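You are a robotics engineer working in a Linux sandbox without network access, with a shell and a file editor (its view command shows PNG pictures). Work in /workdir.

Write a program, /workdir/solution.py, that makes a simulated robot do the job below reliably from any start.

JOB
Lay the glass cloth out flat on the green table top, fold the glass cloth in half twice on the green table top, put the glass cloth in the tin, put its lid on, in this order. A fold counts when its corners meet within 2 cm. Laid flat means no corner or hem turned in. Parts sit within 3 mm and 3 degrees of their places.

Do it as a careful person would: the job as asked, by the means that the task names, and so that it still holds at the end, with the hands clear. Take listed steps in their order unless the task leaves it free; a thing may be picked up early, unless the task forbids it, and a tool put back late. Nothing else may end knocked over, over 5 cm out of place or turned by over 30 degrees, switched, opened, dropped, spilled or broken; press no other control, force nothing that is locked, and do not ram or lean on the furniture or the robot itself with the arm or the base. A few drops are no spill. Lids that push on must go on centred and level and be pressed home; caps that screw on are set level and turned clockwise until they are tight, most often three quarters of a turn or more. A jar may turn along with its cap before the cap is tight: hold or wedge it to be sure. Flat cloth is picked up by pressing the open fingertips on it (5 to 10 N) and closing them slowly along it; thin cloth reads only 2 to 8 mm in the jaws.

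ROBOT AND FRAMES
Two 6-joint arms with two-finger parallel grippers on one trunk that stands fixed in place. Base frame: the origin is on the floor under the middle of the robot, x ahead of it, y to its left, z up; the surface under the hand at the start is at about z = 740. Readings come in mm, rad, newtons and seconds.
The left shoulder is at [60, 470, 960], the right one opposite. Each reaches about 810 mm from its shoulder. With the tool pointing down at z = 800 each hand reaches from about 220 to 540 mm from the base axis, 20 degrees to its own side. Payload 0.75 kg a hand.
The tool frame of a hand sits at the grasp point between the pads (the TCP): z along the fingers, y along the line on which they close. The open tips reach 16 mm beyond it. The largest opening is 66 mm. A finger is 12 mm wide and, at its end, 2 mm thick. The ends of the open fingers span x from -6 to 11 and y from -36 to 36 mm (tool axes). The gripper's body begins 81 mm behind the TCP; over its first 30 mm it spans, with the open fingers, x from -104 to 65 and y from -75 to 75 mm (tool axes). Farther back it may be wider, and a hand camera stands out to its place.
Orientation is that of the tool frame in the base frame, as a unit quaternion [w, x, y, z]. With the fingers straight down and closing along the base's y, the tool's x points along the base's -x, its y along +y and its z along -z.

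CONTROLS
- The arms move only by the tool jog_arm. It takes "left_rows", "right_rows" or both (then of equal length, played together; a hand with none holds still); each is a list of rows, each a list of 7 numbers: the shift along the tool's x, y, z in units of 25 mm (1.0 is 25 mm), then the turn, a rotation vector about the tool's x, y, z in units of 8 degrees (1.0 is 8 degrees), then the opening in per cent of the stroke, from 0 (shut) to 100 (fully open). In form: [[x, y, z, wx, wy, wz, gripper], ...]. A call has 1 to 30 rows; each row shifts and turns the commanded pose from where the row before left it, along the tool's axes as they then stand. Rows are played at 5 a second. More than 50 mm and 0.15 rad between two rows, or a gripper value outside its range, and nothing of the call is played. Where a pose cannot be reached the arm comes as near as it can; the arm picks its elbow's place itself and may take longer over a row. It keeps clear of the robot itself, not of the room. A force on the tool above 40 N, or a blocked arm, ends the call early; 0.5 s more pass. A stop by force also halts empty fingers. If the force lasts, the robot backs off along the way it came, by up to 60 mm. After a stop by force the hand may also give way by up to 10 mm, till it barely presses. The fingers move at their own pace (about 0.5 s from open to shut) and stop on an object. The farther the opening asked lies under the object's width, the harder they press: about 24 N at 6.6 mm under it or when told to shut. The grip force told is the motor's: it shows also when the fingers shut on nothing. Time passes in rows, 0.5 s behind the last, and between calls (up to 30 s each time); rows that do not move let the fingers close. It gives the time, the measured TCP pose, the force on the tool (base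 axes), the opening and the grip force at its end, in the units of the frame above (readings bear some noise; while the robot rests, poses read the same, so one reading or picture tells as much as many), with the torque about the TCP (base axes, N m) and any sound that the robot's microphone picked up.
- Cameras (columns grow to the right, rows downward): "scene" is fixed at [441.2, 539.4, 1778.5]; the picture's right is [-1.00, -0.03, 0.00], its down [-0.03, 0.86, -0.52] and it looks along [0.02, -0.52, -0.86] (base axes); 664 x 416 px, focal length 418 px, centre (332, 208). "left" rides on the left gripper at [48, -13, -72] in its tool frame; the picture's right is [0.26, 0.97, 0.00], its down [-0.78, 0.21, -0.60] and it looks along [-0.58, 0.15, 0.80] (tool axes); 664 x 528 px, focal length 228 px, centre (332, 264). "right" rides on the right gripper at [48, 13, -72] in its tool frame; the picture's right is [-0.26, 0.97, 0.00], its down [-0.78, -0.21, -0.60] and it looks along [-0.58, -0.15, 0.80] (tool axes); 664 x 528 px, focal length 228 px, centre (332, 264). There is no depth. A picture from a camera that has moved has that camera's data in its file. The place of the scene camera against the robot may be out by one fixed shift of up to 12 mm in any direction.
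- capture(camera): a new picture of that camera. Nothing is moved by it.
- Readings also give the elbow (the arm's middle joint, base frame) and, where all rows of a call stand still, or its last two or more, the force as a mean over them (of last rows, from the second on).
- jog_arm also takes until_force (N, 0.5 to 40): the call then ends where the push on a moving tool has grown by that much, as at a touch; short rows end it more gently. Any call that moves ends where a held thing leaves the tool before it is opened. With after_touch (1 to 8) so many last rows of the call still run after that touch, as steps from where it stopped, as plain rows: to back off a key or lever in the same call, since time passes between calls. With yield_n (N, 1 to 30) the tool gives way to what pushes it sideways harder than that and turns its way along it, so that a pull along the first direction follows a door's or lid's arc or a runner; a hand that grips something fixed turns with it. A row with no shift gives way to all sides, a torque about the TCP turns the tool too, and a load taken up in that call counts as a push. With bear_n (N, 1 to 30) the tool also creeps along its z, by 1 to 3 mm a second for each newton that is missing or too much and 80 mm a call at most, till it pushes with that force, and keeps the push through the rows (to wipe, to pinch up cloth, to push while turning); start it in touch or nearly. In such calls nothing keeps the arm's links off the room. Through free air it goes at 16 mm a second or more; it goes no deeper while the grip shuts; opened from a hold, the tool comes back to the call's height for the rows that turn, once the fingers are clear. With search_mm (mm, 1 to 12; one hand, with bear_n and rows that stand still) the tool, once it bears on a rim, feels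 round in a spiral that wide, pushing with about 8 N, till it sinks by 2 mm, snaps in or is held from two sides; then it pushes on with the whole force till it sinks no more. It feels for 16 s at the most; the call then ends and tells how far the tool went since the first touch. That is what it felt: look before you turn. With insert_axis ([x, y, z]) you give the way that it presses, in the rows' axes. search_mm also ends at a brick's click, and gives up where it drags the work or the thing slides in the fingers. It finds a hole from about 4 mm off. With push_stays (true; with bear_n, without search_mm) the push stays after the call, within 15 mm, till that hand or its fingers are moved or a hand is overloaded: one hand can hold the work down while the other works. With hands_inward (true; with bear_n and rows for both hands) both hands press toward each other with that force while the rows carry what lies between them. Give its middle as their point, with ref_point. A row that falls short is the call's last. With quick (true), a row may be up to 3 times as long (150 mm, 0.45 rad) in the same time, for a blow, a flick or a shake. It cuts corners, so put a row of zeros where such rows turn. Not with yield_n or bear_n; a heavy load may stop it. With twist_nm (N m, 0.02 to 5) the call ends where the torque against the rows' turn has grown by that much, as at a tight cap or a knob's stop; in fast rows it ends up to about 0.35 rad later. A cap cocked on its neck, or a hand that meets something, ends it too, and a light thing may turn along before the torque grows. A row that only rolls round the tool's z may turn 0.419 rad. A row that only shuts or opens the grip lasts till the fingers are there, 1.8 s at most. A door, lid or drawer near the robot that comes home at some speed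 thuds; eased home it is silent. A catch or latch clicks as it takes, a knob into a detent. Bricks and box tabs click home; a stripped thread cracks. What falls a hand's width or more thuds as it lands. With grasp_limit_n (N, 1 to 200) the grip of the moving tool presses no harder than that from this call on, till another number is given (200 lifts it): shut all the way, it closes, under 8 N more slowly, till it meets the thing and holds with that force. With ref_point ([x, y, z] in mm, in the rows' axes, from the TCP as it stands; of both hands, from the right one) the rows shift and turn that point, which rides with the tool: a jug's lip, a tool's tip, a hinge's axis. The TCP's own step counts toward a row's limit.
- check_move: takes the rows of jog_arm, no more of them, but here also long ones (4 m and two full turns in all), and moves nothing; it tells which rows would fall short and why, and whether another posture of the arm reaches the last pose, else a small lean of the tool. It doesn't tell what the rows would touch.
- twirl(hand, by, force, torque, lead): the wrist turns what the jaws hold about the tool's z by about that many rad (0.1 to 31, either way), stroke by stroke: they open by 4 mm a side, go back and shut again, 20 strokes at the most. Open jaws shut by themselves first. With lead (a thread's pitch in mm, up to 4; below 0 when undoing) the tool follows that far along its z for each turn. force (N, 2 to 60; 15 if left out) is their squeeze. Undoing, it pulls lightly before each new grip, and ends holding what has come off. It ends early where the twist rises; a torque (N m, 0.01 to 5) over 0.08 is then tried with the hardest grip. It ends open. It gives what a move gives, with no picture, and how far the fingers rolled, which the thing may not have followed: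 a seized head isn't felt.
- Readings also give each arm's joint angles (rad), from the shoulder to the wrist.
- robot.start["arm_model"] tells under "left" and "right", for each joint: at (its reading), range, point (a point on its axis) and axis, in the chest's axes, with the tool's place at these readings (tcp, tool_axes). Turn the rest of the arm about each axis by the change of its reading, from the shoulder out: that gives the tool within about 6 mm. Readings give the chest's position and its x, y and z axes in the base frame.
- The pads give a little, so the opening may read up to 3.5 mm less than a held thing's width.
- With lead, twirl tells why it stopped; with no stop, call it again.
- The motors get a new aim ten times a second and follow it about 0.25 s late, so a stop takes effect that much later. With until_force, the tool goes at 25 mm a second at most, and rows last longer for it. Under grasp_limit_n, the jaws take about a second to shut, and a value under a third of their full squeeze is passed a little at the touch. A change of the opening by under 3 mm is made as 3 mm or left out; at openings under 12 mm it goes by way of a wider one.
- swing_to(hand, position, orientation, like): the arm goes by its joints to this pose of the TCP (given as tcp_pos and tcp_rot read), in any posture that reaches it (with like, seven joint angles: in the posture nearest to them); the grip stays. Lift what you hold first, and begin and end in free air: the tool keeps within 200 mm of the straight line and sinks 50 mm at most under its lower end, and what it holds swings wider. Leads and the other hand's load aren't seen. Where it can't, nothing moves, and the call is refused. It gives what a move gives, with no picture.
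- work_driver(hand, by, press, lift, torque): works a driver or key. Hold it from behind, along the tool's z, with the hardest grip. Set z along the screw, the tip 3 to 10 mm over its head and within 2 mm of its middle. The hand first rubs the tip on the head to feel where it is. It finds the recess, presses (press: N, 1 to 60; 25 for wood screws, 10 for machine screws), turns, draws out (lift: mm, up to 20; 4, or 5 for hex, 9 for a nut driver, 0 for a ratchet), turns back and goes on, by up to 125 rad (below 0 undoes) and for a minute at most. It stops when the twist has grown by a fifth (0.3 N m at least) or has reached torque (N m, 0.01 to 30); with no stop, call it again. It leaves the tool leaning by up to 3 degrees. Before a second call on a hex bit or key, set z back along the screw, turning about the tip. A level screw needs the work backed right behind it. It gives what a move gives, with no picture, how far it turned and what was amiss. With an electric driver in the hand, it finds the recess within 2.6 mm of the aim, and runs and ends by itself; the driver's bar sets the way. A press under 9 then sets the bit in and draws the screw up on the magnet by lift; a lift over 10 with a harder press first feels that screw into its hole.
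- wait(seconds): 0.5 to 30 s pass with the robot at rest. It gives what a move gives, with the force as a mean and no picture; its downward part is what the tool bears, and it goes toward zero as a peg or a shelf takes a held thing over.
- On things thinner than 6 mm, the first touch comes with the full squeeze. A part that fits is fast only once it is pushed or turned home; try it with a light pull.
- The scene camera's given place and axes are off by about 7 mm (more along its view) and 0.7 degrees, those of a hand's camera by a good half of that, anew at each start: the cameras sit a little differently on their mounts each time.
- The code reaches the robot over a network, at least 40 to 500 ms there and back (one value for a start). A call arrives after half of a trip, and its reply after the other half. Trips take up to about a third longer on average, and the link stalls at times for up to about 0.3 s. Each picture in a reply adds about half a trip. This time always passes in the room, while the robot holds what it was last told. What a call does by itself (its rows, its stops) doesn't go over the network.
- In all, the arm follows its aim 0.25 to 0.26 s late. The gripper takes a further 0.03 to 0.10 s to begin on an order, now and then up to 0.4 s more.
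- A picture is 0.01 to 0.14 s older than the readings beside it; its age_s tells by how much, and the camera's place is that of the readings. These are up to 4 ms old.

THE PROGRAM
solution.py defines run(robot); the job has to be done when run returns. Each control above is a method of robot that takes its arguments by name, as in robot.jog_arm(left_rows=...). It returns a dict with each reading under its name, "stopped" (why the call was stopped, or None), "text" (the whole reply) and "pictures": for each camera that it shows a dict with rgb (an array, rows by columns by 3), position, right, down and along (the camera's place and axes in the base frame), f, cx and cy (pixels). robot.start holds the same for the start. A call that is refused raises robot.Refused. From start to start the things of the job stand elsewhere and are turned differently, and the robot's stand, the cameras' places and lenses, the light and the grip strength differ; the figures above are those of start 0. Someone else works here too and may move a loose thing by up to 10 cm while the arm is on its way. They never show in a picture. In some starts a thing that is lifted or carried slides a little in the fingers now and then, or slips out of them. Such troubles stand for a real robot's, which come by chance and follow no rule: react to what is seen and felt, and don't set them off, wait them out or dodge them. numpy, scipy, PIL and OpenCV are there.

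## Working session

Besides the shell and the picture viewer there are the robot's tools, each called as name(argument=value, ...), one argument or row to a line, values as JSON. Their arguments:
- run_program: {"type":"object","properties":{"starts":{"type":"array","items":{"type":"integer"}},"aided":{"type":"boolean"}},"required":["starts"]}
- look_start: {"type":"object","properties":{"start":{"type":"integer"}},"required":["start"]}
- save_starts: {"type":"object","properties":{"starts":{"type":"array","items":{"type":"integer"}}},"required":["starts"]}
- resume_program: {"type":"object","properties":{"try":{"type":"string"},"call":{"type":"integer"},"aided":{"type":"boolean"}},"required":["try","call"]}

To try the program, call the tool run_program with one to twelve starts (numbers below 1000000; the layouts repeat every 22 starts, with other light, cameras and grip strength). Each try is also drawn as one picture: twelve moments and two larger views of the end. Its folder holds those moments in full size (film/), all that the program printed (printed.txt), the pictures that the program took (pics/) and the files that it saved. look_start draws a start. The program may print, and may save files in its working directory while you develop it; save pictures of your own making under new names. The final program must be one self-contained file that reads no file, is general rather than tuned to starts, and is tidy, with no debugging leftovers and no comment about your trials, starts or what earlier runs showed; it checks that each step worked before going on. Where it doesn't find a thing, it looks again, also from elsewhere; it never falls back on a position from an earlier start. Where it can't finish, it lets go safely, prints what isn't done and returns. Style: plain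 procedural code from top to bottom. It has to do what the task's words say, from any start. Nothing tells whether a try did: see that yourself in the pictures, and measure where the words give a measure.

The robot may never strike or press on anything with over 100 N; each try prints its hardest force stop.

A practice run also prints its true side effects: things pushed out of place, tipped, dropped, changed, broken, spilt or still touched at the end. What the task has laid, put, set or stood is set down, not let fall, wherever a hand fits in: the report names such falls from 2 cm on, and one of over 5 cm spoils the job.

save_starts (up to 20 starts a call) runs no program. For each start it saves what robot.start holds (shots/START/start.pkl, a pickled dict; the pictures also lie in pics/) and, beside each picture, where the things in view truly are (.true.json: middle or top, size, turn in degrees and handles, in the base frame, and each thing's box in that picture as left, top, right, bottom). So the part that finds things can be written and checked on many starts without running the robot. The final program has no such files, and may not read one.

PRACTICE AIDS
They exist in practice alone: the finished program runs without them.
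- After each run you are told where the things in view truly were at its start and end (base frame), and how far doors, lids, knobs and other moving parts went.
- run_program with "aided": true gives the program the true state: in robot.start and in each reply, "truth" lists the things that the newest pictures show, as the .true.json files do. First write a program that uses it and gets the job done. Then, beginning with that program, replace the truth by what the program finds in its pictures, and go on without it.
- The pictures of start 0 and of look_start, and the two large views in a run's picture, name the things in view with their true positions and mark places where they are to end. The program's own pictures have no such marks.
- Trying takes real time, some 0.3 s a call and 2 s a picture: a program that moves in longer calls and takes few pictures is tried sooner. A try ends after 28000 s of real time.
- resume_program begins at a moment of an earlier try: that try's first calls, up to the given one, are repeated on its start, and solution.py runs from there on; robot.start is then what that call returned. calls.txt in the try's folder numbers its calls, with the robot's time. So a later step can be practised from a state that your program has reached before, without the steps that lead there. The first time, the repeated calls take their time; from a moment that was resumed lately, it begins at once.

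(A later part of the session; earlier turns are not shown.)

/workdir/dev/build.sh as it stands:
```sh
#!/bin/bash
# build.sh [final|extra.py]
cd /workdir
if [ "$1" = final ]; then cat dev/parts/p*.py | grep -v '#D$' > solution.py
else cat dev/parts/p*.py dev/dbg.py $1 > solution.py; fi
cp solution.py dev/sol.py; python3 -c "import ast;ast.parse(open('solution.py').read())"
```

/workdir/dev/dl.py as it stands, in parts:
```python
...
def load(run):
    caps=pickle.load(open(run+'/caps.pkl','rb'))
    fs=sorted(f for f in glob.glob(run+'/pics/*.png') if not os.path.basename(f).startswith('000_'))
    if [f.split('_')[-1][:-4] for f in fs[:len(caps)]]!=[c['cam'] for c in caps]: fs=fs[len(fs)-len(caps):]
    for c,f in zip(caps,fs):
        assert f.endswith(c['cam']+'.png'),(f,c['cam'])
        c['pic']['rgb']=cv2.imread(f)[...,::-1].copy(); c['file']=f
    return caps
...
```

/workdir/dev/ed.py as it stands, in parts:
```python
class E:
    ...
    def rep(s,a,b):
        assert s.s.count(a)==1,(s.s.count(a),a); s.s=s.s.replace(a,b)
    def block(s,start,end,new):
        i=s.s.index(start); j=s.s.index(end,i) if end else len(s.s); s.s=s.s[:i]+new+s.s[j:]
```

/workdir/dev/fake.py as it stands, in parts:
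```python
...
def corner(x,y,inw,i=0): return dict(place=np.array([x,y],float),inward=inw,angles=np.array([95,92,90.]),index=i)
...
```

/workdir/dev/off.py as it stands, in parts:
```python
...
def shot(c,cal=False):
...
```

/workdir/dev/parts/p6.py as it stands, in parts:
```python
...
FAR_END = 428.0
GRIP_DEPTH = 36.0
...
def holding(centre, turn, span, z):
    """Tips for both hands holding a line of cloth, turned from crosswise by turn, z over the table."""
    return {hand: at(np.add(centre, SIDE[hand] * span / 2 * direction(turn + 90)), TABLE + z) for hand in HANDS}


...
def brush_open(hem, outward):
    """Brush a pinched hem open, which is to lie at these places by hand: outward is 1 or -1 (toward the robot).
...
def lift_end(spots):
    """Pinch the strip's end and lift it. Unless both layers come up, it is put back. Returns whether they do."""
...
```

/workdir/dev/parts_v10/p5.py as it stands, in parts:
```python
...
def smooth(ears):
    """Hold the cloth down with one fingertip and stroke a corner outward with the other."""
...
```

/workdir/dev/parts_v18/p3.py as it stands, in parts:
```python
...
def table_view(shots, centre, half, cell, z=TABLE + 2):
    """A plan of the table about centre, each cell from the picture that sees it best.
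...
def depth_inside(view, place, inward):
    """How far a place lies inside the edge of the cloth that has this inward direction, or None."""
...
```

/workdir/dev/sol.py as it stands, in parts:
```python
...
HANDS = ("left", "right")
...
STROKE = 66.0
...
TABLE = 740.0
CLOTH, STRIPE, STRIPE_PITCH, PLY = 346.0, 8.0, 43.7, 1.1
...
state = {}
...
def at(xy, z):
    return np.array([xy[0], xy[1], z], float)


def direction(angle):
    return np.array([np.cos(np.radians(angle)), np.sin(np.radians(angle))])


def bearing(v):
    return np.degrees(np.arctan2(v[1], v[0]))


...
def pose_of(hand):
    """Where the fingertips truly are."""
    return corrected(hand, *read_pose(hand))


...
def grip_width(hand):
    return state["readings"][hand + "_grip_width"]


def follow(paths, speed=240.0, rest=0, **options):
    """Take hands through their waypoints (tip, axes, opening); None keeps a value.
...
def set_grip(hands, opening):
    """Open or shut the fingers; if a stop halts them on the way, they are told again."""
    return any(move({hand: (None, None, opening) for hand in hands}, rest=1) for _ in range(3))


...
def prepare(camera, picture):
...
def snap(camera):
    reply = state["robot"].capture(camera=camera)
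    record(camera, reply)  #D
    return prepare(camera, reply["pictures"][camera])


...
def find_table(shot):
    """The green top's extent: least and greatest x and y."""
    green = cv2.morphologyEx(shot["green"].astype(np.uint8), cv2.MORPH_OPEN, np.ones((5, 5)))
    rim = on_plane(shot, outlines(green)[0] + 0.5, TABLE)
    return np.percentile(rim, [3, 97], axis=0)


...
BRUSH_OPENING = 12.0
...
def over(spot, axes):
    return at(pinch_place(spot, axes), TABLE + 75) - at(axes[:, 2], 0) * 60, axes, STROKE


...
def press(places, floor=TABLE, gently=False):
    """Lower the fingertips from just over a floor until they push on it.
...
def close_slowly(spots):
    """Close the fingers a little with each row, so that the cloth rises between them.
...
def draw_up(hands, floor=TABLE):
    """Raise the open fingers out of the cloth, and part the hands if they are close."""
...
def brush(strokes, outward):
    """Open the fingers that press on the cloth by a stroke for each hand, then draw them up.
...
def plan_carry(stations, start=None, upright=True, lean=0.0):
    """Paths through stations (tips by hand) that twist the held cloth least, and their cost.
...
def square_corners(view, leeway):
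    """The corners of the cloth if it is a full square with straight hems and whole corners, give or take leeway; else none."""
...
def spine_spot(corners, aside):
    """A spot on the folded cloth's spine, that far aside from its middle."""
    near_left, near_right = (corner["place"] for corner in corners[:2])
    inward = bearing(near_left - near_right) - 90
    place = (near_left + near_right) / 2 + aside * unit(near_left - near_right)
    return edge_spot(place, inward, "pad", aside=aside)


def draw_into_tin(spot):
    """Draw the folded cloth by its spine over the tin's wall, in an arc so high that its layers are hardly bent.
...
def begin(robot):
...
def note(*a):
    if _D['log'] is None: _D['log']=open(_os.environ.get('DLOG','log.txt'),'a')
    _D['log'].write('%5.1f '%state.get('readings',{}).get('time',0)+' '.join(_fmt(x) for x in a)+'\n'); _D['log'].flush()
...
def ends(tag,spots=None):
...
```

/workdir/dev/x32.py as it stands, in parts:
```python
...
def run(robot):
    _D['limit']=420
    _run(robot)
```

View /workdir/view/a.png

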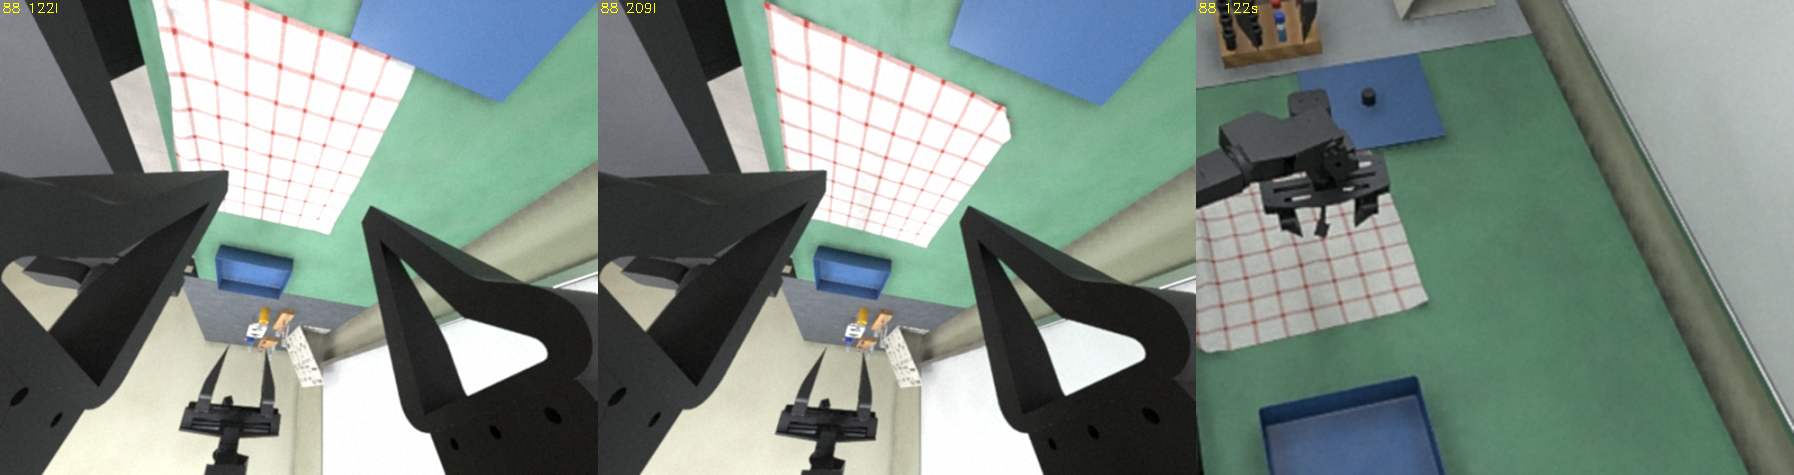

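```bash
cd /workdir; sed -n 1,62p dev/parts/p3.py; cat > /tmp/z4.py <<'E'
import sys; sys.path.insert(0,'/workdir/dev')
import dl,cv2,numpy as np,glob
for s,t in ((88,121.6),(88,208.8),(86,181.3),(89,149.4),(93,173.8),(97,182.3),(98,154),(101,126.9),(82,367.3),(90,241.9)):
    caps=dl.load('/workdir/runs/056_start%d'%s)
    c=[c for c in caps if c['cam']=='scene' and c['read']['time']>=t-.06][0]; im=c['pic']['rgb'].astype(float)
    log=np.log(im+6); g=log[...,1]-(log[...,0]+log[...,2])/2; tab=(g>0.14)&(im[...,1]>70); light=np.median(im[...,1][tab])
    red=(log[...,0]-log[...,1]>0.25)&(im[...,0]>90); red[:100]=0; red[:,:250]=0; red[:,430:]=0
    m=cv2.morphologyEx(red.astype(np.uint8),cv2.MORPH_CLOSE,np.ones((9,9)))>0
    v=im.max(axis=2)/light
    print(s,light,np.percentile(v[m&~tab],[5,25,50]).round(2) if m.any() else None, 'arm', np.percentile(v[100:150,205:270],[50,90,97]).round(2))
E
python3 /tmp/z4.py
```

```text
# ---------------------------------------------------------------- seeing the cloth

def table_view(shots, centre, half, cell, z=TABLE + 2):
    """A plan of the table about centre, each cell from the picture that sees it best.

    It holds the cloth's outline in steps of 1 mm, counter-clockwise, for each point
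    of it whether bare table is seen beside it, and how red the cloth is in each cell.
    """
    steps = np.arange(-half, half + cell / 2, cell)
    grid = np.dstack(np.meshgrid(centre[0] + steps, centre[1] + steps, [z]))
    best, share, red = np.zeros((3,) + grid.shape[:2])
    picture = np.zeros(grid.shape, np.uint8)  #D
    for shot in shots:
        pixels = (project(shot, grid) - 0.5).astype(np.float32)
        tinware = cv2.morphologyEx(shot["blue"].astype(np.uint8), cv2.MORPH_OPEN, np.ones((7, 7)))
        lining = shot["lining"] & (square_distance(np.asarray(centre)[:2], state["tin"]) < TIN_HALF)
        masks = shot["white"] & ~lining, shot["green"] | lining | (tinware > 0)
        known = cv2.morphologyEx((masks[0] | masks[1]).astype(np.uint8), cv2.MORPH_OPEN, np.ones((3, 3)))
        white, green = (cv2.remap((mask * known).astype(np.float32), pixels, None, cv2.INTER_LINEAR)
                        for mask in masks)
        ray = camera_pose(shot)[0] - grid
        merit = (white + green > 0.8) * ray[..., 2] ** 2 / np.linalg.norm(ray, axis=2) ** 3
        picture[(merit > best) | (best == 0)] = cv2.remap(shot["rgb"], pixels, None, cv2.INTER_LINEAR)[(merit > best) | (best == 0)]  #D
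        share = np.where(merit > best, white / (white + green + 1e-6), share)
        red = np.where(merit > best, cv2.remap(shot["red"], pixels, None, cv2.INTER_LINEAR), red)
        best = np.maximum(best, merit)
    on_top = np.all((grid[..., :2] > state["top"][0] + 8) & (grid[..., :2] < state["top"][1] + 3), axis=2)
    view = {"origin": grid[0, 0, :2], "cell": cell, "known": (best > 0) & on_top, "outline": None}
    view["rgb"] = picture  #D
    cloth = (view["known"] & (share > 0.5)).astype(np.uint8)
    bare = (view["known"] & (share <= 0.5)).astype(np.uint8)
    view["cloth"], view["red"] = cloth.astype(float), cloth * red
    size = 2 * int(1 + 4 / cell) + 1
    cloth = cv2.morphologyEx(cloth, cv2.MORPH_CLOSE, np.ones((size, size))) & (1 - bare)
    blobs = outlines(cloth)
    if not blobs or cv2.contourArea(blobs[0]) * cell ** 2 < 400:
        return view
    ring = blobs[0][::-1]
    seen = cv2.dilate(bare, np.ones((size + 4, size + 4)))[ring[:, 1], ring[:, 0]]
    ring = gaussian_filter1d(view["origin"] + cell * ring, 0.8, axis=0, mode="wrap")
    arc = np.r_[0, np.cumsum(np.linalg.norm(np.diff(ring, axis=0), axis=1))]
    even = np.arange(0.0, arc[-1])
    view["outline"] = np.c_[np.interp(even, arc, ring[:, 0]), np.interp(even, arc, ring[:, 1])]
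    view["seen"] = np.interp(even, arc, seen) > 0.5
    moments = cv2.moments(view["outline"].astype(np.float32))
    view["area"] = moments["m00"]
    view["centre"] = np.array([moments["m10"], moments["m01"]]) / moments["m00"]
    return view


def opening_angles(outline, span):
    """The inner angle at each point of an outline, between the points span mm either side."""
    ahead = np.roll(outline, -span, axis=0) - outline
    behind = np.roll(outline, span, axis=0) - outline
    angles = (bearing(behind.T) - bearing(ahead.T)) % 360
    return angles, bearing(ahead.T) + angles / 2


def corners_of(view, widest=150):
    """The pointed places of the cloth's outline."""
    outline = view["outline"]
88 121.0 [0.91 0.98 1.04] arm [0.66 1.32 1.56]
88 121.0 [0.93 0.98 1.04] arm [0.66 1.19 1.56]
86 166.0 [0.63 0.81 1.03] arm [0.67 0.73 1.2 ]
89 126.0 [0.73 0.83 0.98] arm [0.71 0.75 0.76]
93 110.0 [0.89 1.   1.07] arm [0.77 1.09 1.11]
97 133.0 [0.69 0.86 0.93] arm [1.02 1.08 1.09]
98 147.0 [0.79 0.87 0.94] arm [0.65 0.67 0.68]
101 147.0 [0.73 0.93 1.07] arm [1.01 1.08 1.09]
82 138.0 [0.62 0.72 1.08] arm [0.54 1.09 1.13]
90 137.0 [0.91 1.01 1.07] arm [0.73 1.07 1.37]
```

```bash
cd /workdir; cp -r dev/parts dev/parts_v19; PYTHONPATH=dev python3 - <<'E'
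from ed import E
with E('p2') as e:
    e.rep('''    shot["white"] = ~shot["green"] & (blue < blue0 + 0.06) & (smooth.max(axis=2) > 0.55 * light)
''','''    brighter_than_robot = smooth.max(axis=2) > (0.55 if shot["camera"] in HANDS else 0.8) * light
    shot["white"] = ~shot["green"] & (blue < blue0 + 0.06) & brighter_than_robot
''')
with E('p5') as e:
    e.rep('''    drift = close_slowly(spots)
    for _ in range(2):
''','''    drift, state["regripped"] = close_slowly(spots), set()
    for _ in range(2):
''')
    e.rep('''            set_grip(stuck, 22)
''','''            state["regripped"].update(stuck)
            set_grip(stuck, 22)
''')
    e.rep('''    The inner finger holds the cloth down; the outer one skims over it and at last presses it flat.
    """
    level =''','''    The inner finger holds the cloth down; the outer one skims over it and at last presses it flat.
    Returns by hand how far the inner finger, and the cloth with it, has slid outward.
    """
    def inner_finger(hand):
        return pose_of(hand)[0] @ outward - grip_width(hand) / 2

    before = {hand: inner_finger(hand) for hand in strokes}
    level =''')
    e.rep('''    ends("brushed")  #D
    draw_up(strokes)
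''','''    ends("brushed")  #D
    slid = {hand: inner_finger(hand) - before[hand] for hand in strokes}
    draw_up(strokes)
    return slid
''')
    e.rep('''    state["hung"] = 1 if start > end else -1
''','''    state["hung"], state["wipes"] = (1, 0) if start > end else (-1, state["wipes"] + 1)
''')
    e.rep('''    Cloth that was folded twice is still folded once afterwards.
''','''    It is turned over if wiping has not helped twice. Cloth that was folded twice is still folded once afterwards.
''')
    e.rep('''    inward = inward and not (state["hung"] > 0 and area > 0.93 and state["lays"] > 1)
''','''    inward = state["wipes"] > 1 or inward and not (state["hung"] > 0 and area > 0.93 and state["lays"] > 1)
''')
with E('p6') as e:
    e.rep('GRIP_DEPTH = 36.0','GRIP_DEPTH = 41.0')
    e.block('def brush_open(hem, outward):','def lift_end(spots):','''def brush_open(hem, outward, insets):
    """Brush a pinched hem open, which is to lie at these places by hand: outward is 1 or -1 (toward the robot).

    A stroke begins at each of the insets. Returns how far beyond its place the hem is seen at the free corner, or None.
    """
    way, beyond = outward * at(direction(bearing(hem["left"] - hem["right"]) - 90), 0), {}
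    for inset in insets:
        places = {hand: (place - inset * way)[:2] for hand, place in hem.items()}
        paths, _ = plan_carry([{hand: at(place, TABLE + z) for hand, place in places.items()} for z in (70, 24)],
                              upright=False, lean=5 * outward)
        if not all(paths.values()):
            continue
        follow({hand: [(tip, axes, BRUSH_OPENING) for tip, axes, _ in path] for hand, path in paths.items()},
               speed=100, rest=3)
        press(places, TABLE + 4)
        ends("pressed")  #D
        strokes = {}
        for hand in HANDS:
            place = pose_of(hand)[0][:2]
            depth = depth_inside(table_view([snap(hand)], place, 105, 0.7, TABLE + 4), place, -way[:2])
            strokes[hand] = np.clip((depth or STROKE) - 15, 25, STROKE - 13)
            beyond[hand] = depth and depth - 4 + (place - hem[hand][:2]) @ way[:2]
            note("stroke", hand, depth, beyond[hand])  #D
        hem = {hand: hem[hand] + slid * way for hand, slid in brush(strokes, way).items()}
    return beyond.get(state["free"])


''')
    e.rep('''    brush_open(holding(middle - GRIP_DEPTH * direction(lie), lie, span - 6, 0), -1)
''','''    brush_open(holding(middle - 36 * direction(lie), lie, span - 6, 0), -1, [53])
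''')
    e.rep('''    The fingers lean after it, so that they do not crease it. The farther the other end has been drawn along,
    the more cloth they hold, and the sooner they let go. Returns whether the ends were laid on each other.
''','''    The fingers lean after it, so that they do not crease it, and let go as far short as they hold cloth: more if
    the other end has been drawn along, less if they have gripped anew. A hem that falls back is brushed over.
    Returns whether the ends were laid on each other.
''')
    e.rep('''    depth = GRIP_DEPTH + np.clip(FAR_END - end[0][0], -24, 24) / 2
''','''    depth = GRIP_DEPTH + np.clip(FAR_END - end[0][0], -24, 24) / 4 - 6 * (free in state["regripped"])
''')
    e.rep('''inset=17), 1) or 0.0''','''inset=17), 1, [95, 55]) or 0.0''')
    e.rep('''    It is a rectangle of the right size only if its layers lie on each other.
    """
''','''    It is a rectangle of the right size only if its layers lie on each other. Once both folds are made,
    pinching may dent its spine.
    """
    dent = 16 * (state["done"] == 2)
''')
    e.rep('''all(-32 < corner["side"] - side < 23 and corner["missing"] < 18
''','''all(-32 - dent < corner["side"] - side < 23 and corner["missing"] < 19 + dent / 2
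''')
with E('p7') as e:
    e.rep('def draw_into_tin(spot):','def draw_into_tin(spot, plies):')
    e.rep('''    Returns whether all its layers were pinched.
''','''    Returns whether it was done, for which the fingers must hold that many plies.
''')
    e.rep('''< 5 * PLY:''','''< plies * PLY:''')
with E('p9') as e:
    e.rep('''"misses": 0, "hung": 0, "pulls": 0, "lays": 0, "done": 0,
''','''"misses": 0, "hung": 0, "wipes": 0, "pulls": 0, "lays": 0, "done": 0,
''')
    e.rep('''            elif draw_into_tin(spine_spot(folded, (0, 0, 0, 25, -25, 0)[tries])):
''','''            elif draw_into_tin(spine_spot(folded, (0, 0, 0, 25, -25, 0)[tries]), 5 if tries < 3 else 3.6):
''')
    e.rep('''    centre, spreads, leeway, tries = None, 0, 0, 0
''','''    centre, spreads, nearly_flat, tries = None, 0, 0, 0
''')
    e.rep('''square = square_corners(view, leeway)
''','''square = square_corners(view, np.interp(nearly_flat, [0, 2, 3, 7], [0, 8, 10, 14]))
''')
    e.rep('''            leeway = min(leeway + 4 * bool(square_corners(view, 12)), 10)
''','''            nearly_flat += bool(square_corners(view, 15))
''')
E
cat dev/ed.py | head -20; sed -n '/^def brush_open/,/^def far_corner/p' dev/parts/p6.py; grep -n "def depth_inside" -A16 dev/parts/p3.py; dev/build.sh; cd /tmp; timeout 200 python3 /workdir/dev/t9.py -35 2>&1 | tail -30
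```

```text
class E:
    def __init__(s,name): s.p='/workdir/dev/'+(name if '/' in name or '.' in name else 'parts/%s.py'%name); s.s=open(s.p).read()
    def __enter__(s): return s
    def __exit__(s,t,*a):
        if t is None: open(s.p,'w').write(s.s)
    def rep(s,a,b):
        assert s.s.count(a)==1,(s.s.count(a),a); s.s=s.s.replace(a,b)
    def block(s,start,end,new):
        i=s.s.index(start); j=s.s.index(end,i) if end else len(s.s); s.s=s.s[:i]+new+s.s[j:]
def brush_open(hem, outward, insets):
    """Brush a pinched hem open, which is to lie at these places by hand: outward is 1 or -1 (toward the robot).

    A stroke begins at each of the insets. Returns how far beyond its place the hem is seen at the free corner, or None.
    """
    way, beyond = outward * at(direction(bearing(hem["left"] - hem["right"]) - 90), 0), {}
    for inset in insets:
        places = {hand: (place - inset * way)[:2] for hand, place in hem.items()}
        paths, _ = plan_carry([{hand: at(place, TABLE + z) for hand, place in places.items()} for z in (70, 24)],
                              upright=False, lean=5 * outward)
        if not all(paths.values()):
            continue
        follow({hand: [(tip, axes, BRUSH_OPENING) for tip, axes, _ in path] for hand, path in paths.items()},
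               speed=100, rest=3)
        press(places, TABLE + 4)
        ends("pressed")  #D
        strokes = {}
        for hand in HANDS:
            place = pose_of(hand)[0][:2]
            depth = depth_inside(table_view([snap(hand)], place, 105, 0.7, TABLE + 4), place, -way[:2])
            strokes[hand] = np.clip((depth or STROKE) - 15, 25, STROKE - 13)
            beyond[hand] = depth and depth - 4 + (place - hem[hand][:2]) @ way[:2]
            note("stroke", hand, depth, beyond[hand])  #D
        hem = {hand: hem[hand] + slid * way for hand, slid in brush(strokes, way).items()}
    return beyond.get(state["free"])


def lift_end(spots):
    """Pinch the strip's end and lift it. Unless both layers come up, it is put back. Returns whether they do."""
    if not take(spots):
        return False
    middle, lie, span = held_line()
    ends("taken", spots)  #D
    if holds_both_layers():
        carry([holding(middle + 35 * direction(lie), lie, span, 60)], 80, upright=False)
        ends("lifted")  #D
        if holds_both_layers() and lies_bare(state["free"], spots[state["free"]]):
            return True
        carry([holding(middle - 8 * direction(lie), lie, span, 20)], 80, upright=False)
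    let_go(HANDS, TABLE + 5, 34)
    brush_open(holding(middle - 36 * direction(lie), lie, span - 6, 0), -1, [53])
    ends("back")  #D
    return False


def far_corner(y):
96:def depth_inside(view, place, inward):
97-    """How far a place lies inside the edge of the cloth that has this inward direction, or None."""
98-    if view["outline"] is None:
99-        return None
100-    run = np.array([inward[1], -inward[0]])
101-    heading = unit(np.roll(view["outline"], -3, axis=0) - np.roll(view["outline"], 3, axis=0))
102-    offsets = place - view["outline"]
103-    edge = view["seen"] & (heading @ run > 0.85) & (np.abs(offsets @ run) < 35)
104-    return np.median(offsets[edge] @ inward) if edge.sum() > 8 else None
105-
106-
107-def rectangle(view, angle):
108-    """The corners of a rectangle of cloth whose far side lies toward about that bearing.
109-
110-    They are the near left, near right, far right and far left one, each where two sides
111-    would meet. A corner tells how far the cloth falls short of it and how bent the side after it is.
112-    """
== -35
pinch    t 13 gap 48 bad 0  (427 163 754) hd -90 tl -0 ro 0 | (427 -163 754) hd 90 tl -0 ro 0
end      t 23 gap 48 bad 0  (455 163 751) hd -90 tl 5 ro -30 | (455 -163 751) hd 90 tl 5 ro 30
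True 0.0
slide {'right': array([ 368., -100.]), 'left': array([368., 125.])} 90.0
slid     t 44 gap 40 bad 0  (329 5 830) hd -52 tl -0 ro 0 | (553 -5 830) hd 69 tl 36 ro 0
90.0 [458.   0.]
pinch    t 68 gap 25 bad 4 ('right', array([283.2, -69. , 782. ]), np.False_) (311 76 754) hd -90 tl 28 ro 1 | (311 -73 754) hd -90 tl -4 ro 4
True True
done     t 102 gap 36 bad 0  (396 120 830) hd -91 tl 30 ro -1 | (396 -113 830) hd -91 tl -10 ro -1
slide {'left': array([348.,   0.])} 90.0
padslid  t 120 gap 24 bad 0  (407 -104 830) hd -54 tl 30 ro 0 | (150 -200 930) hd 70 tl -0 ro 0
Traceback (most recent call last):
  File "/workdir/dev/t9.py", line 39, in <module>
    p=S._fc(R(ce,fa,175,175)); print(S.draw_into_tin(S.spine_spot(p,0))); f.report('tin')
                                     ~~~~~~~~~~~~~~~^^^^^^^^^^^^^^^^^^^
TypeError: draw_into_tin() missing 1 required positional argument: 'plies'
```

```bash
cd /workdir; sed -i 's/S.spine_spot(p,0))/S.spine_spot(p,0),5)/' dev/t9.py; cd /tmp; timeout 200 python3 /workdir/dev/t9.py -35 2>&1 | tail -4; cat > /tmp/z5.py <<'E'
import sys; sys.path.insert(0,'/workdir/dev')
import pickle,glob,numpy as np,json,sol as S
S.note=lambda *a,**k:None
class R: pass
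out=[]
for f in sorted(glob.glob('/workdir/shots/*/start.pkl')):
    r=R(); r.start=pickle.load(open(f,'rb')); S.begin(r); sh=S.prepare('scene',r.start['pictures']['scene'])
    S.state['top']=S.find_table(sh); S.state['tin']=np.array([410,-900.,0])
    a=[]
    for thr in (0.55,0.8):
        sm=sh['smooth']; log=np.log(sm+6); blue=log[...,2]-log[...,0]
        sh['white']=~sh['green']&(blue<S.state['table colour']['scene'][1]+.06)&(sm.max(axis=2)>thr*sh['light'])
        v=S.table_view([sh],S.state['top'].mean(axis=0),510,3.0); a.append(v.get('area',0)/S.CLOTH**2)
    out.append('%s %.2f %.2f'%(f.split('/')[-2],*a))
print('; '.join(out))
E
python3 /tmp/z5.py
```

```text
pinch    t 140 gap 63 bad 0  (150 200 930) hd -70 tl -0 ro 0 | (410 -137 754) hd 0 tl 0 ro 5
end      t 146 gap 276 bad 0  (150 200 930) hd -70 tl -0 ro 0 | (410 -432 756) hd -0 tl -0 ro 0
True
tin      t 150 gap 479 bad 0  (150 200 930) hd -70 tl -0 ro 0 | (410 -432 840) hd -0 tl -0 ro 0
0 0.24 0.23; 1 0.24 0.23; 10 0.28 0.28; 11 0.21 0.19; 12 0.25 0.20; 13 0.21 0.19; 14 0.27 0.26; 15 0.37 0.33; 16 0.29 0.28; 17 0.23 0.22; 18 0.23 0.23; 19 0.24 0.22; 2 0.35 0.34; 20 0.24 0.23; 21 0.31 0.31; 22 0.23 0.22; 23 0.26 0.21; 3 0.27 0.26; 4 0.34 0.33; 5 0.34 0.32; 6 0.22 0.20; 7 0.29 0.29; 8 0.24 0.22; 9 0.26 0.25
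```

```bash
cd /workdir; sed -i "s/_D\['limit'\]=420/_D['limit']=385/; s/>430/>300/" dev/x32.py; dev/build.sh dev/x32.py; tail -12 solution.py
```

```text
_run,_fc,_hl=run,folded_corners,hand_lid_over
def folded_corners(view):
    r=_fc(view); c=true_cloth('chk')
    d=sorted(float(np.linalg.norm((c[i]-c[j]))) for i in range(4) for j in range(i))
    worst=d[1] if state['folds']==1 else d[5]; note('JUDGE',state['folds'],bool(r),worst)
    return r
def hand_lid_over():
    if state['readings']['time']>300: raise Unfinished('debug time limit')
    return _hl()
def run(robot):
    _D['limit']=385
    _run(robot)
```

run_program(
  starts=[86,87,88,89,90,91,92,93,97,98,101,99],
  aided=true,
)

```text
start 86: the program ran to its end; ended at 393 s after 249 calls; force stops 0; side effects: none; picture: runs/057_start86/film.png
truly, at the start (base frame, mm): glass cloth middle [479.0, -55.0, 761.0], its own corners [[398.0, 12.0, 741.0], [363.0, -104.0, 741.0], [519.0, -50.0, 801.0], [559.0, 58.0, 741.0]], 23% lying open; green table top top [570.0, -35.0, 740.0], turned 90.0 degrees; tin top [410.0, -380.0, 744.0], turned -90.0 degrees; tin lid middle [552.0, 276.0, 757.0], turned -179.0 degrees; tin middle [410.0, -380.0, 765.0], turned -90.0 degrees
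truly, at the end (base frame, mm): glass cloth middle [422.0, -387.0, 749.0], its own corners [[505.0, -300.0, 758.0], [518.0, -321.0, 751.0], [518.0, -319.0, 745.0], [494.0, -316.0, 763.0]], 26% lying open; green table top top [570.0, -35.0, 740.0], turned 90.0 degrees; tin top [410.0, -380.0, 744.0], turned -90.0 degrees; tin lid middle [586.0, 351.0, 757.0], turned -179.0 degrees; tin middle [410.0, -380.0, 765.0], turned -90.0 degrees; tube sleeve middle [363.0, 529.0, 775.0], turned -90.0 degrees
Not done: putting the lid on (debug time limit).

start 87: the program ran to its end; ended at 404 s after 280 calls; force stops 0; side effects: none; picture: runs/057_start87/film.png
truly, at the start (base frame, mm): glass cloth middle [526.0, -5.0, 757.0], its own corners [[422.0, 38.0, 741.0], [412.0, -84.0, 741.0], [585.0, 6.0, 741.0], [627.0, 110.0, 742.0]], 31% lying open; green table top top [570.0, -35.0, 740.0], turned 90.0 degrees; tin top [410.0, -380.0, 744.0], turned -90.0 degrees; tin lid middle [403.0, 272.0, 757.0], turned 57.0 degrees; tin middle [410.0, -380.0, 765.0], turned -90.0 degrees
truly, at the end (base frame, mm): glass cloth middle [407.0, -105.0, 744.0], its own corners [[486.0, -8.0, 741.0], [495.0, -32.0, 745.0], [494.0, -35.0, 743.0], [484.0, -15.0, 756.0]], 28% lying open; green table top top [570.0, -35.0, 740.0], turned 90.0 degrees; tin top [410.0, -380.0, 744.0], turned -90.0 degrees; tin lid middle [514.0, 344.0, 757.0], turned 90.0 degrees; tin middle [410.0, -380.0, 765.0], turned -90.0 degrees; tube sleeve middle [363.0, 529.0, 775.0], turned -90.0 degrees
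Not done: putting it in the tin, putting the lid on (debug time limit).

start 88: the program ran to its end; ended at 392 s after 273 calls; force stops 0; side effects: none; picture: runs/057_start88/film.png
truly, at the start (base frame, mm): glass cloth middle [490.0, -174.0, 761.0], its own corners [[417.0, -138.0, 741.0], [398.0, -264.0, 741.0], [547.0, -149.0, 771.0], [539.0, -61.0, 741.0]], 24% lying open; tin top [410.0, -480.0, 744.0], turned -90.0 degrees; tin lid middle [502.0, 192.0, 757.0], turned 142.0 degrees; tin middle [410.0, -480.0, 765.0], turned -90.0 degrees
truly, at the end (base frame, mm): glass cloth middle [404.0, -199.0, 744.0], its own corners [[493.0, -119.0, 744.0], [490.0, -119.0, 743.0], [491.0, -116.0, 741.0], [491.0, -125.0, 747.0]], 25% lying open; green table top top [570.0, -135.0, 740.0], turned 90.0 degrees; tin top [410.0, -480.0, 744.0], turned -90.0 degrees; tin lid middle [581.0, 243.0, 757.0], turned 179.0 degrees; tube sleeve middle [363.0, 429.0, 775.0], turned -90.0 degrees; tube sleeve middle [411.0, 429.0, 775.0], turned -90.0 degrees; tube sleeve middle [363.0, 475.0, 775.0], turned -90.0 degrees; tube sleeve middle [411.0, 475.0, 775.0], turned -90.0 degrees; blue sample tube middle [459.0, 429.0, 785.0], turned -90.0 degrees; tube sleeve middle [363.0, 521.0, 775.0], turned -90.0 degrees; tin middle [410.0, -480.0, 765.0], turned -90.0 degrees; centrifuge tube rack middle [435.0, 475.0, 755.0], turned -90.0 degrees; red sample tube middle [459.0, 475.0, 785.0], turned -90.0 degrees
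Not done: putting it in the tin, putting the lid on (debug time limit).

start 89: the program ran to its end; ended at 338 s after 259 calls; force stops 0; side effects: none; picture: runs/057_start89/film.png
truly, at the start (base frame, mm): glass cloth middle [470.0, -3.0, 761.0], its own corners [[381.0, 41.0, 741.0], [388.0, -84.0, 741.0], [502.0, -14.0, 804.0], [493.0, 113.0, 742.0]], 22% lying open; green table top top [570.0, -35.0, 740.0], turned 90.0 degrees; tin top [410.0, -380.0, 744.0], turned -90.0 degrees; tin lid middle [396.0, 251.0, 757.0], turned 18.0 degrees; tin middle [410.0, -380.0, 765.0], turned -90.0 degrees
truly, at the end (base frame, mm): glass cloth middle [421.0, -389.0, 749.0], its own corners [[504.0, -304.0, 755.0], [499.0, -300.0, 751.0], [497.0, -295.0, 745.0], [503.0, -309.0, 756.0]], 25% lying open; green table top top [570.0, -35.0, 740.0], turned 90.0 degrees; tin top [410.0, -380.0, 744.0], turned -90.0 degrees; tin lid middle [587.0, 346.0, 757.0], turned 0.0 degrees; tin middle [410.0, -380.0, 765.0], turned -90.0 degrees; tube sleeve middle [363.0, 529.0, 775.0], turned -90.0 degrees
Not done: putting the lid on (debug time limit).

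start 90: the program ran to its end; ended at 444 s after 261 calls; force stops 0; side effects: none; picture: runs/057_start90/film.png
truly, at the start (base frame, mm): glass cloth middle [484.0, 13.0, 756.0], its own corners [[417.0, 82.0, 752.0], [364.0, -34.0, 741.0], [557.0, -22.0, 741.0], [584.0, 106.0, 742.0]], 30% lying open; green table top top [570.0, -35.0, 740.0], turned 90.0 degrees; tin top [410.0, -380.0, 744.0], turned -90.0 degrees; tin lid middle [443.0, 276.0, 757.0], turned 82.0 degrees; tin middle [410.0, -380.0, 765.0], turned -90.0 degrees
truly, at the end (base frame, mm): glass cloth middle [333.0, -3.0, 744.0], its own corners [[417.0, -85.0, 755.0], [400.0, -97.0, 754.0], [402.0, -99.0, 741.0], [401.0, -90.0, 753.0]], 26% lying open; green table top top [570.0, -35.0, 740.0], turned 90.0 degrees; tin top [410.0, -380.0, 744.0], turned -90.0 degrees; tin lid middle [587.0, 353.0, 757.0], turned 91.0 degrees; tin middle [410.0, -380.0, 765.0], turned -90.0 degrees; tube sleeve middle [363.0, 529.0, 775.0], turned -90.0 degrees
Not done: folding it twice, putting it in the tin, putting the lid on (debug time limit).

start 91: the program ran to its end; ended at 399 s after 266 calls; force stops 0; side effects: none; picture: runs/057_start91/film.png
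truly, at the start (base frame, mm): glass cloth middle [469.0, -72.0, 761.0], its own corners [[389.0, -28.0, 741.0], [388.0, -174.0, 741.0], [515.0, -68.0, 741.0], [428.0, 49.0, 741.0]], 25% lying open; green table top top [570.0, -35.0, 740.0], turned 90.0 degrees; tin top [410.0, -380.0, 744.0], turned -90.0 degrees; tin lid middle [428.0, 221.0, 757.0], turned 176.0 degrees; tin middle [410.0, -380.0, 765.0], turned -90.0 degrees
truly, at the end (base frame, mm): glass cloth middle [439.0, 0.0, 742.0], its own corners [[607.0, 180.0, 753.0], [622.0, -164.0, 741.0], [270.0, -184.0, 741.0], [268.0, 159.0, 741.0]], 97% lying open; green table top top [570.0, -35.0, 740.0], turned 90.0 degrees; tin top [410.0, -380.0, 744.0], turned -90.0 degrees; tin lid middle [598.0, 331.0, 757.0], turned -179.0 degrees; tin middle [410.0, -380.0, 765.0], turned -90.0 degrees; tube sleeve middle [363.0, 529.0, 775.0], turned -90.0 degrees
Not done: laying the cloth flat, folding it twice, putting it in the tin, putting the lid on (debug time limit).

start 92: the program ran to its end; ended at 427 s after 312 calls; force stops 0; side effects: none; picture: runs/057_start92/film.png
truly, at the start (base frame, mm): glass cloth middle [493.0, -51.0, 758.0], its own corners [[419.0, 7.0, 741.0], [373.0, -97.0, 741.0], [569.0, -58.0, 741.0], [543.0, 70.0, 741.0]], 28% lying open; green table top top [570.0, -35.0, 740.0], turned 90.0 degrees; tin top [410.0, -380.0, 744.0], turned -90.0 degrees; tin lid middle [438.0, 262.0, 757.0], turned -104.0 degrees; tin middle [410.0, -380.0, 765.0], turned -90.0 degrees
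truly, at the end (base frame, mm): glass cloth middle [418.0, -394.0, 749.0], its own corners [[510.0, -318.0, 756.0], [498.0, -330.0, 753.0], [512.0, -316.0, 745.0], [501.0, -330.0, 746.0]], 25% lying open; green table top top [570.0, -35.0, 740.0], turned 90.0 degrees; tin top [410.0, -380.0, 744.0], turned -90.0 degrees; tin lid middle [589.0, 357.0, 757.0], turned -91.0 degrees; tin middle [410.0, -380.0, 765.0], turned -90.0 degrees; tube sleeve middle [363.0, 529.0, 775.0], turned -90.0 degrees
Not done: putting the lid on (debug time limit).

start 93: the program ran to its end; ended at 365 s after 232 calls; force stops 0; side effects: none; picture: runs/057_start93/film.png
truly, at the start (base frame, mm): glass cloth middle [574.0, 64.0, 758.0], its own corners [[491.0, 125.0, 741.0], [473.0, -9.0, 741.0], [636.0, 42.0, 741.0], [656.0, 188.0, 741.0]], 27% lying open; green table top top [570.0, 65.0, 740.0], turned 90.0 degrees; tin top [410.0, -280.0, 744.0], turned -90.0 degrees; tin lid middle [559.0, 361.0, 757.0], turned 133.0 degrees; tube sleeve middle [363.0, 721.0, 775.0], turned -90.0 degrees; tube sleeve middle [363.0, 675.0, 775.0], turned -90.0 degrees; tin middle [410.0, -280.0, 765.0], turned -90.0 degrees; tube sleeve middle [411.0, 721.0, 775.0], turned -90.0 degrees; tube sleeve middle [411.0, 675.0, 775.0], turned -90.0 degrees; tube sleeve middle [363.0, 629.0, 775.0], turned -90.0 degrees; yellow sample tube middle [459.0, 721.0, 785.0], turned -90.0 degrees; red sample tube middle [459.0, 675.0, 785.0], turned -90.0 degrees; tube sleeve middle [411.0, 629.0, 775.0], turned -90.0 degrees; blue sample tube middle [459.0, 629.0, 785.0], turned -90.0 degrees; centrifuge tube rack middle [435.0, 675.0, 755.0], turned -90.0 degrees; blue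 sample tube middle [507.0, 721.0, 785.0], turned -90.0 degrees
truly, at the end (base frame, mm): glass cloth middle [418.0, -291.0, 750.0], its own corners [[496.0, -209.0, 753.0], [496.0, -201.0, 757.0], [501.0, -199.0, 745.0], [491.0, -221.0, 753.0]], 25% lying open; green table top top [570.0, 65.0, 740.0], turned 90.0 degrees; tin top [410.0, -280.0, 744.0], turned -90.0 degrees; tin lid middle [585.0, 452.0, 757.0], turned -180.0 degrees; tin middle [410.0, -280.0, 765.0], turned -90.0 degrees
Not done: putting the lid on (debug time limit).

start 97: the program ran to its end; ended at 397 s after 243 calls; force stops 0; side effects: none; picture: runs/057_start97/film.png
truly, at the start (base frame, mm): glass cloth middle [476.0, -150.0, 759.0], its own corners [[386.0, -132.0, 741.0], [399.0, -252.0, 741.0], [546.0, -132.0, 741.0], [444.0, -41.0, 741.0]], 24% lying open; green table top top [570.0, -135.0, 740.0], turned 90.0 degrees; tin top [410.0, -480.0, 744.0], turned -90.0 degrees; tin lid middle [408.0, 161.0, 757.0], turned -57.0 degrees; tin middle [410.0, -480.0, 765.0], turned -90.0 degrees
truly, at the end (base frame, mm): glass cloth middle [409.0, -216.0, 744.0], its own corners [[489.0, -119.0, 745.0], [498.0, -145.0, 750.0], [498.0, -146.0, 741.0], [493.0, -134.0, 749.0]], 27% lying open; green table top top [570.0, -135.0, 740.0], turned 90.0 degrees; tin top [410.0, -480.0, 744.0], turned -90.0 degrees; tin lid middle [582.0, 243.0, 757.0], turned 0.0 degrees; tube sleeve middle [363.0, 429.0, 775.0], turned -90.0 degrees; tube sleeve middle [411.0, 429.0, 775.0], turned -90.0 degrees; tube sleeve middle [363.0, 475.0, 775.0], turned -90.0 degrees; tube sleeve middle [411.0, 475.0, 775.0], turned -90.0 degrees; blue sample tube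 middle [459.0, 429.0, 785.0], turned -90.0 degrees; tube sleeve middle [363.0, 521.0, 775.0], turned -90.0 degrees; tin middle [410.0, -480.0, 765.0], turned -90.0 degrees; centrifuge tube rack middle [435.0, 475.0, 755.0], turned -90.0 degrees; red sample tube middle [459.0, 475.0, 785.0], turned -90.0 degrees; tube sleeve middle [411.0, 521.0, 775.0], turned -90.0 degrees
Not done: putting it in the tin, putting the lid on (debug time limit).

start 98: the program ran to its end; ended at 395 s after 229 calls; force stops 0; side effects: none; picture: runs/057_start98/film.png
truly, at the start (base frame, mm): glass cloth middle [487.0, -16.0, 762.0], its own corners [[416.0, 32.0, 744.0], [393.0, -82.0, 741.0], [547.0, -28.0, 741.0], [526.0, 94.0, 741.0]], 26% lying open; green table top top [570.0, -35.0, 740.0], turned 90.0 degrees; tin top [410.0, -380.0, 744.0], turned -90.0 degrees; tin lid middle [529.0, 247.0, 757.0], turned -1.0 degrees; tin middle [410.0, -380.0, 765.0], turned -90.0 degrees
truly, at the end (base frame, mm): glass cloth middle [396.0, -108.0, 744.0], its own corners [[477.0, -20.0, 752.0], [478.0, -23.0, 748.0], [478.0, -23.0, 741.0], [483.0, -34.0, 748.0]], 26% lying open; green table top top [570.0, -35.0, 740.0], turned 90.0 degrees; tin top [410.0, -380.0, 744.0], turned -90.0 degrees; tin lid middle [598.0, 340.0, 757.0], turned 0.0 degrees; tin middle [410.0, -380.0, 765.0], turned -90.0 degrees; tube sleeve middle [363.0, 529.0, 775.0], turned -90.0 degrees; tube sleeve middle [411.0, 529.0, 775.0], turned -90.0 degrees
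Not done: putting it in the tin, putting the lid on (debug time limit).

start 101: the program ran to its end; ended at 393 s after 241 calls; force stops 0; side effects: none; picture: runs/057_start101/film.png
truly, at the start (base frame, mm): glass cloth middle [418.0, -74.0, 767.0], its own corners [[351.0, -31.0, 741.0], [344.0, -169.0, 741.0], [473.0, -56.0, 813.0], [391.0, 36.0, 741.0]], 21% lying open; green table top top [570.0, -85.0, 740.0], turned 90.0 degrees; tin top [410.0, -430.0, 744.0], turned -90.0 degrees; tin lid middle [461.0, 222.0, 757.0], turned 17.0 degrees; tin middle [410.0, -430.0, 765.0], turned -90.0 degrees
truly, at the end (base frame, mm): glass cloth middle [381.0, 5.0, 744.0], its own corners [[334.0, 96.0, 750.0], [557.0, -55.0, 755.0], [544.0, -77.0, 741.0], [278.0, -112.0, 747.0]], 45% lying open; green table top top [570.0, -85.0, 740.0], turned 90.0 degrees; tin top [410.0, -430.0, 744.0], turned -90.0 degrees; tin lid middle [584.0, 295.0, 757.0], turned 1.0 degrees; tube sleeve middle [363.0, 479.0, 775.0], turned -90.0 degrees; tin middle [410.0, -430.0, 765.0], turned -90.0 degrees; tube sleeve middle [411.0, 479.0, 775.0], turned -90.0 degrees; tube sleeve middle [363.0, 525.0, 775.0], turned -90.0 degrees; blue sample tube middle [459.0, 479.0, 785.0], turned -90.0 degrees; tube sleeve middle [411.0, 525.0, 775.0], turned -90.0 degrees
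Not done: laying the cloth flat, folding it twice, putting it in the tin, putting the lid on (debug time limit).

start 99: the program ran to its end; ended at 401 s after 300 calls; force stops 0; side effects: none; picture: runs/057_start99/film.png
truly, at the start (base frame, mm): glass cloth middle [445.0, -68.0, 763.0], its own corners [[364.0, -6.0, 741.0], [349.0, -152.0, 741.0], [489.0, -34.0, 798.0], [520.0, 48.0, 741.0]], 20% lying open; green table top top [570.0, -35.0, 740.0], turned 90.0 degrees; tin top [410.0, -380.0, 744.0], turned -90.0 degrees; tin lid middle [400.0, 277.0, 757.0], turned 177.0 degrees; tin middle [410.0, -380.0, 765.0], turned -90.0 degrees
truly, at the end (base frame, mm): glass cloth middle [416.0, -97.0, 743.0], its own corners [[497.0, -8.0, 747.0], [499.0, -24.0, 752.0], [507.0, -13.0, 741.0], [504.0, -18.0, 752.0]], 27% lying open; green table top top [570.0, -35.0, 740.0], turned 90.0 degrees; tin top [410.0, -380.0, 744.0], turned -90.0 degrees; tin lid middle [594.0, 342.0, 757.0], turned -179.0 degrees; tin middle [410.0, -380.0, 765.0], turned -90.0 degrees; tube sleeve middle [363.0, 529.0, 775.0], turned -90.0 degrees; tube sleeve middle [411.0, 529.0, 775.0], turned -90.0 degrees
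Not done: putting it in the tin, putting the lid on (debug time limit).
```

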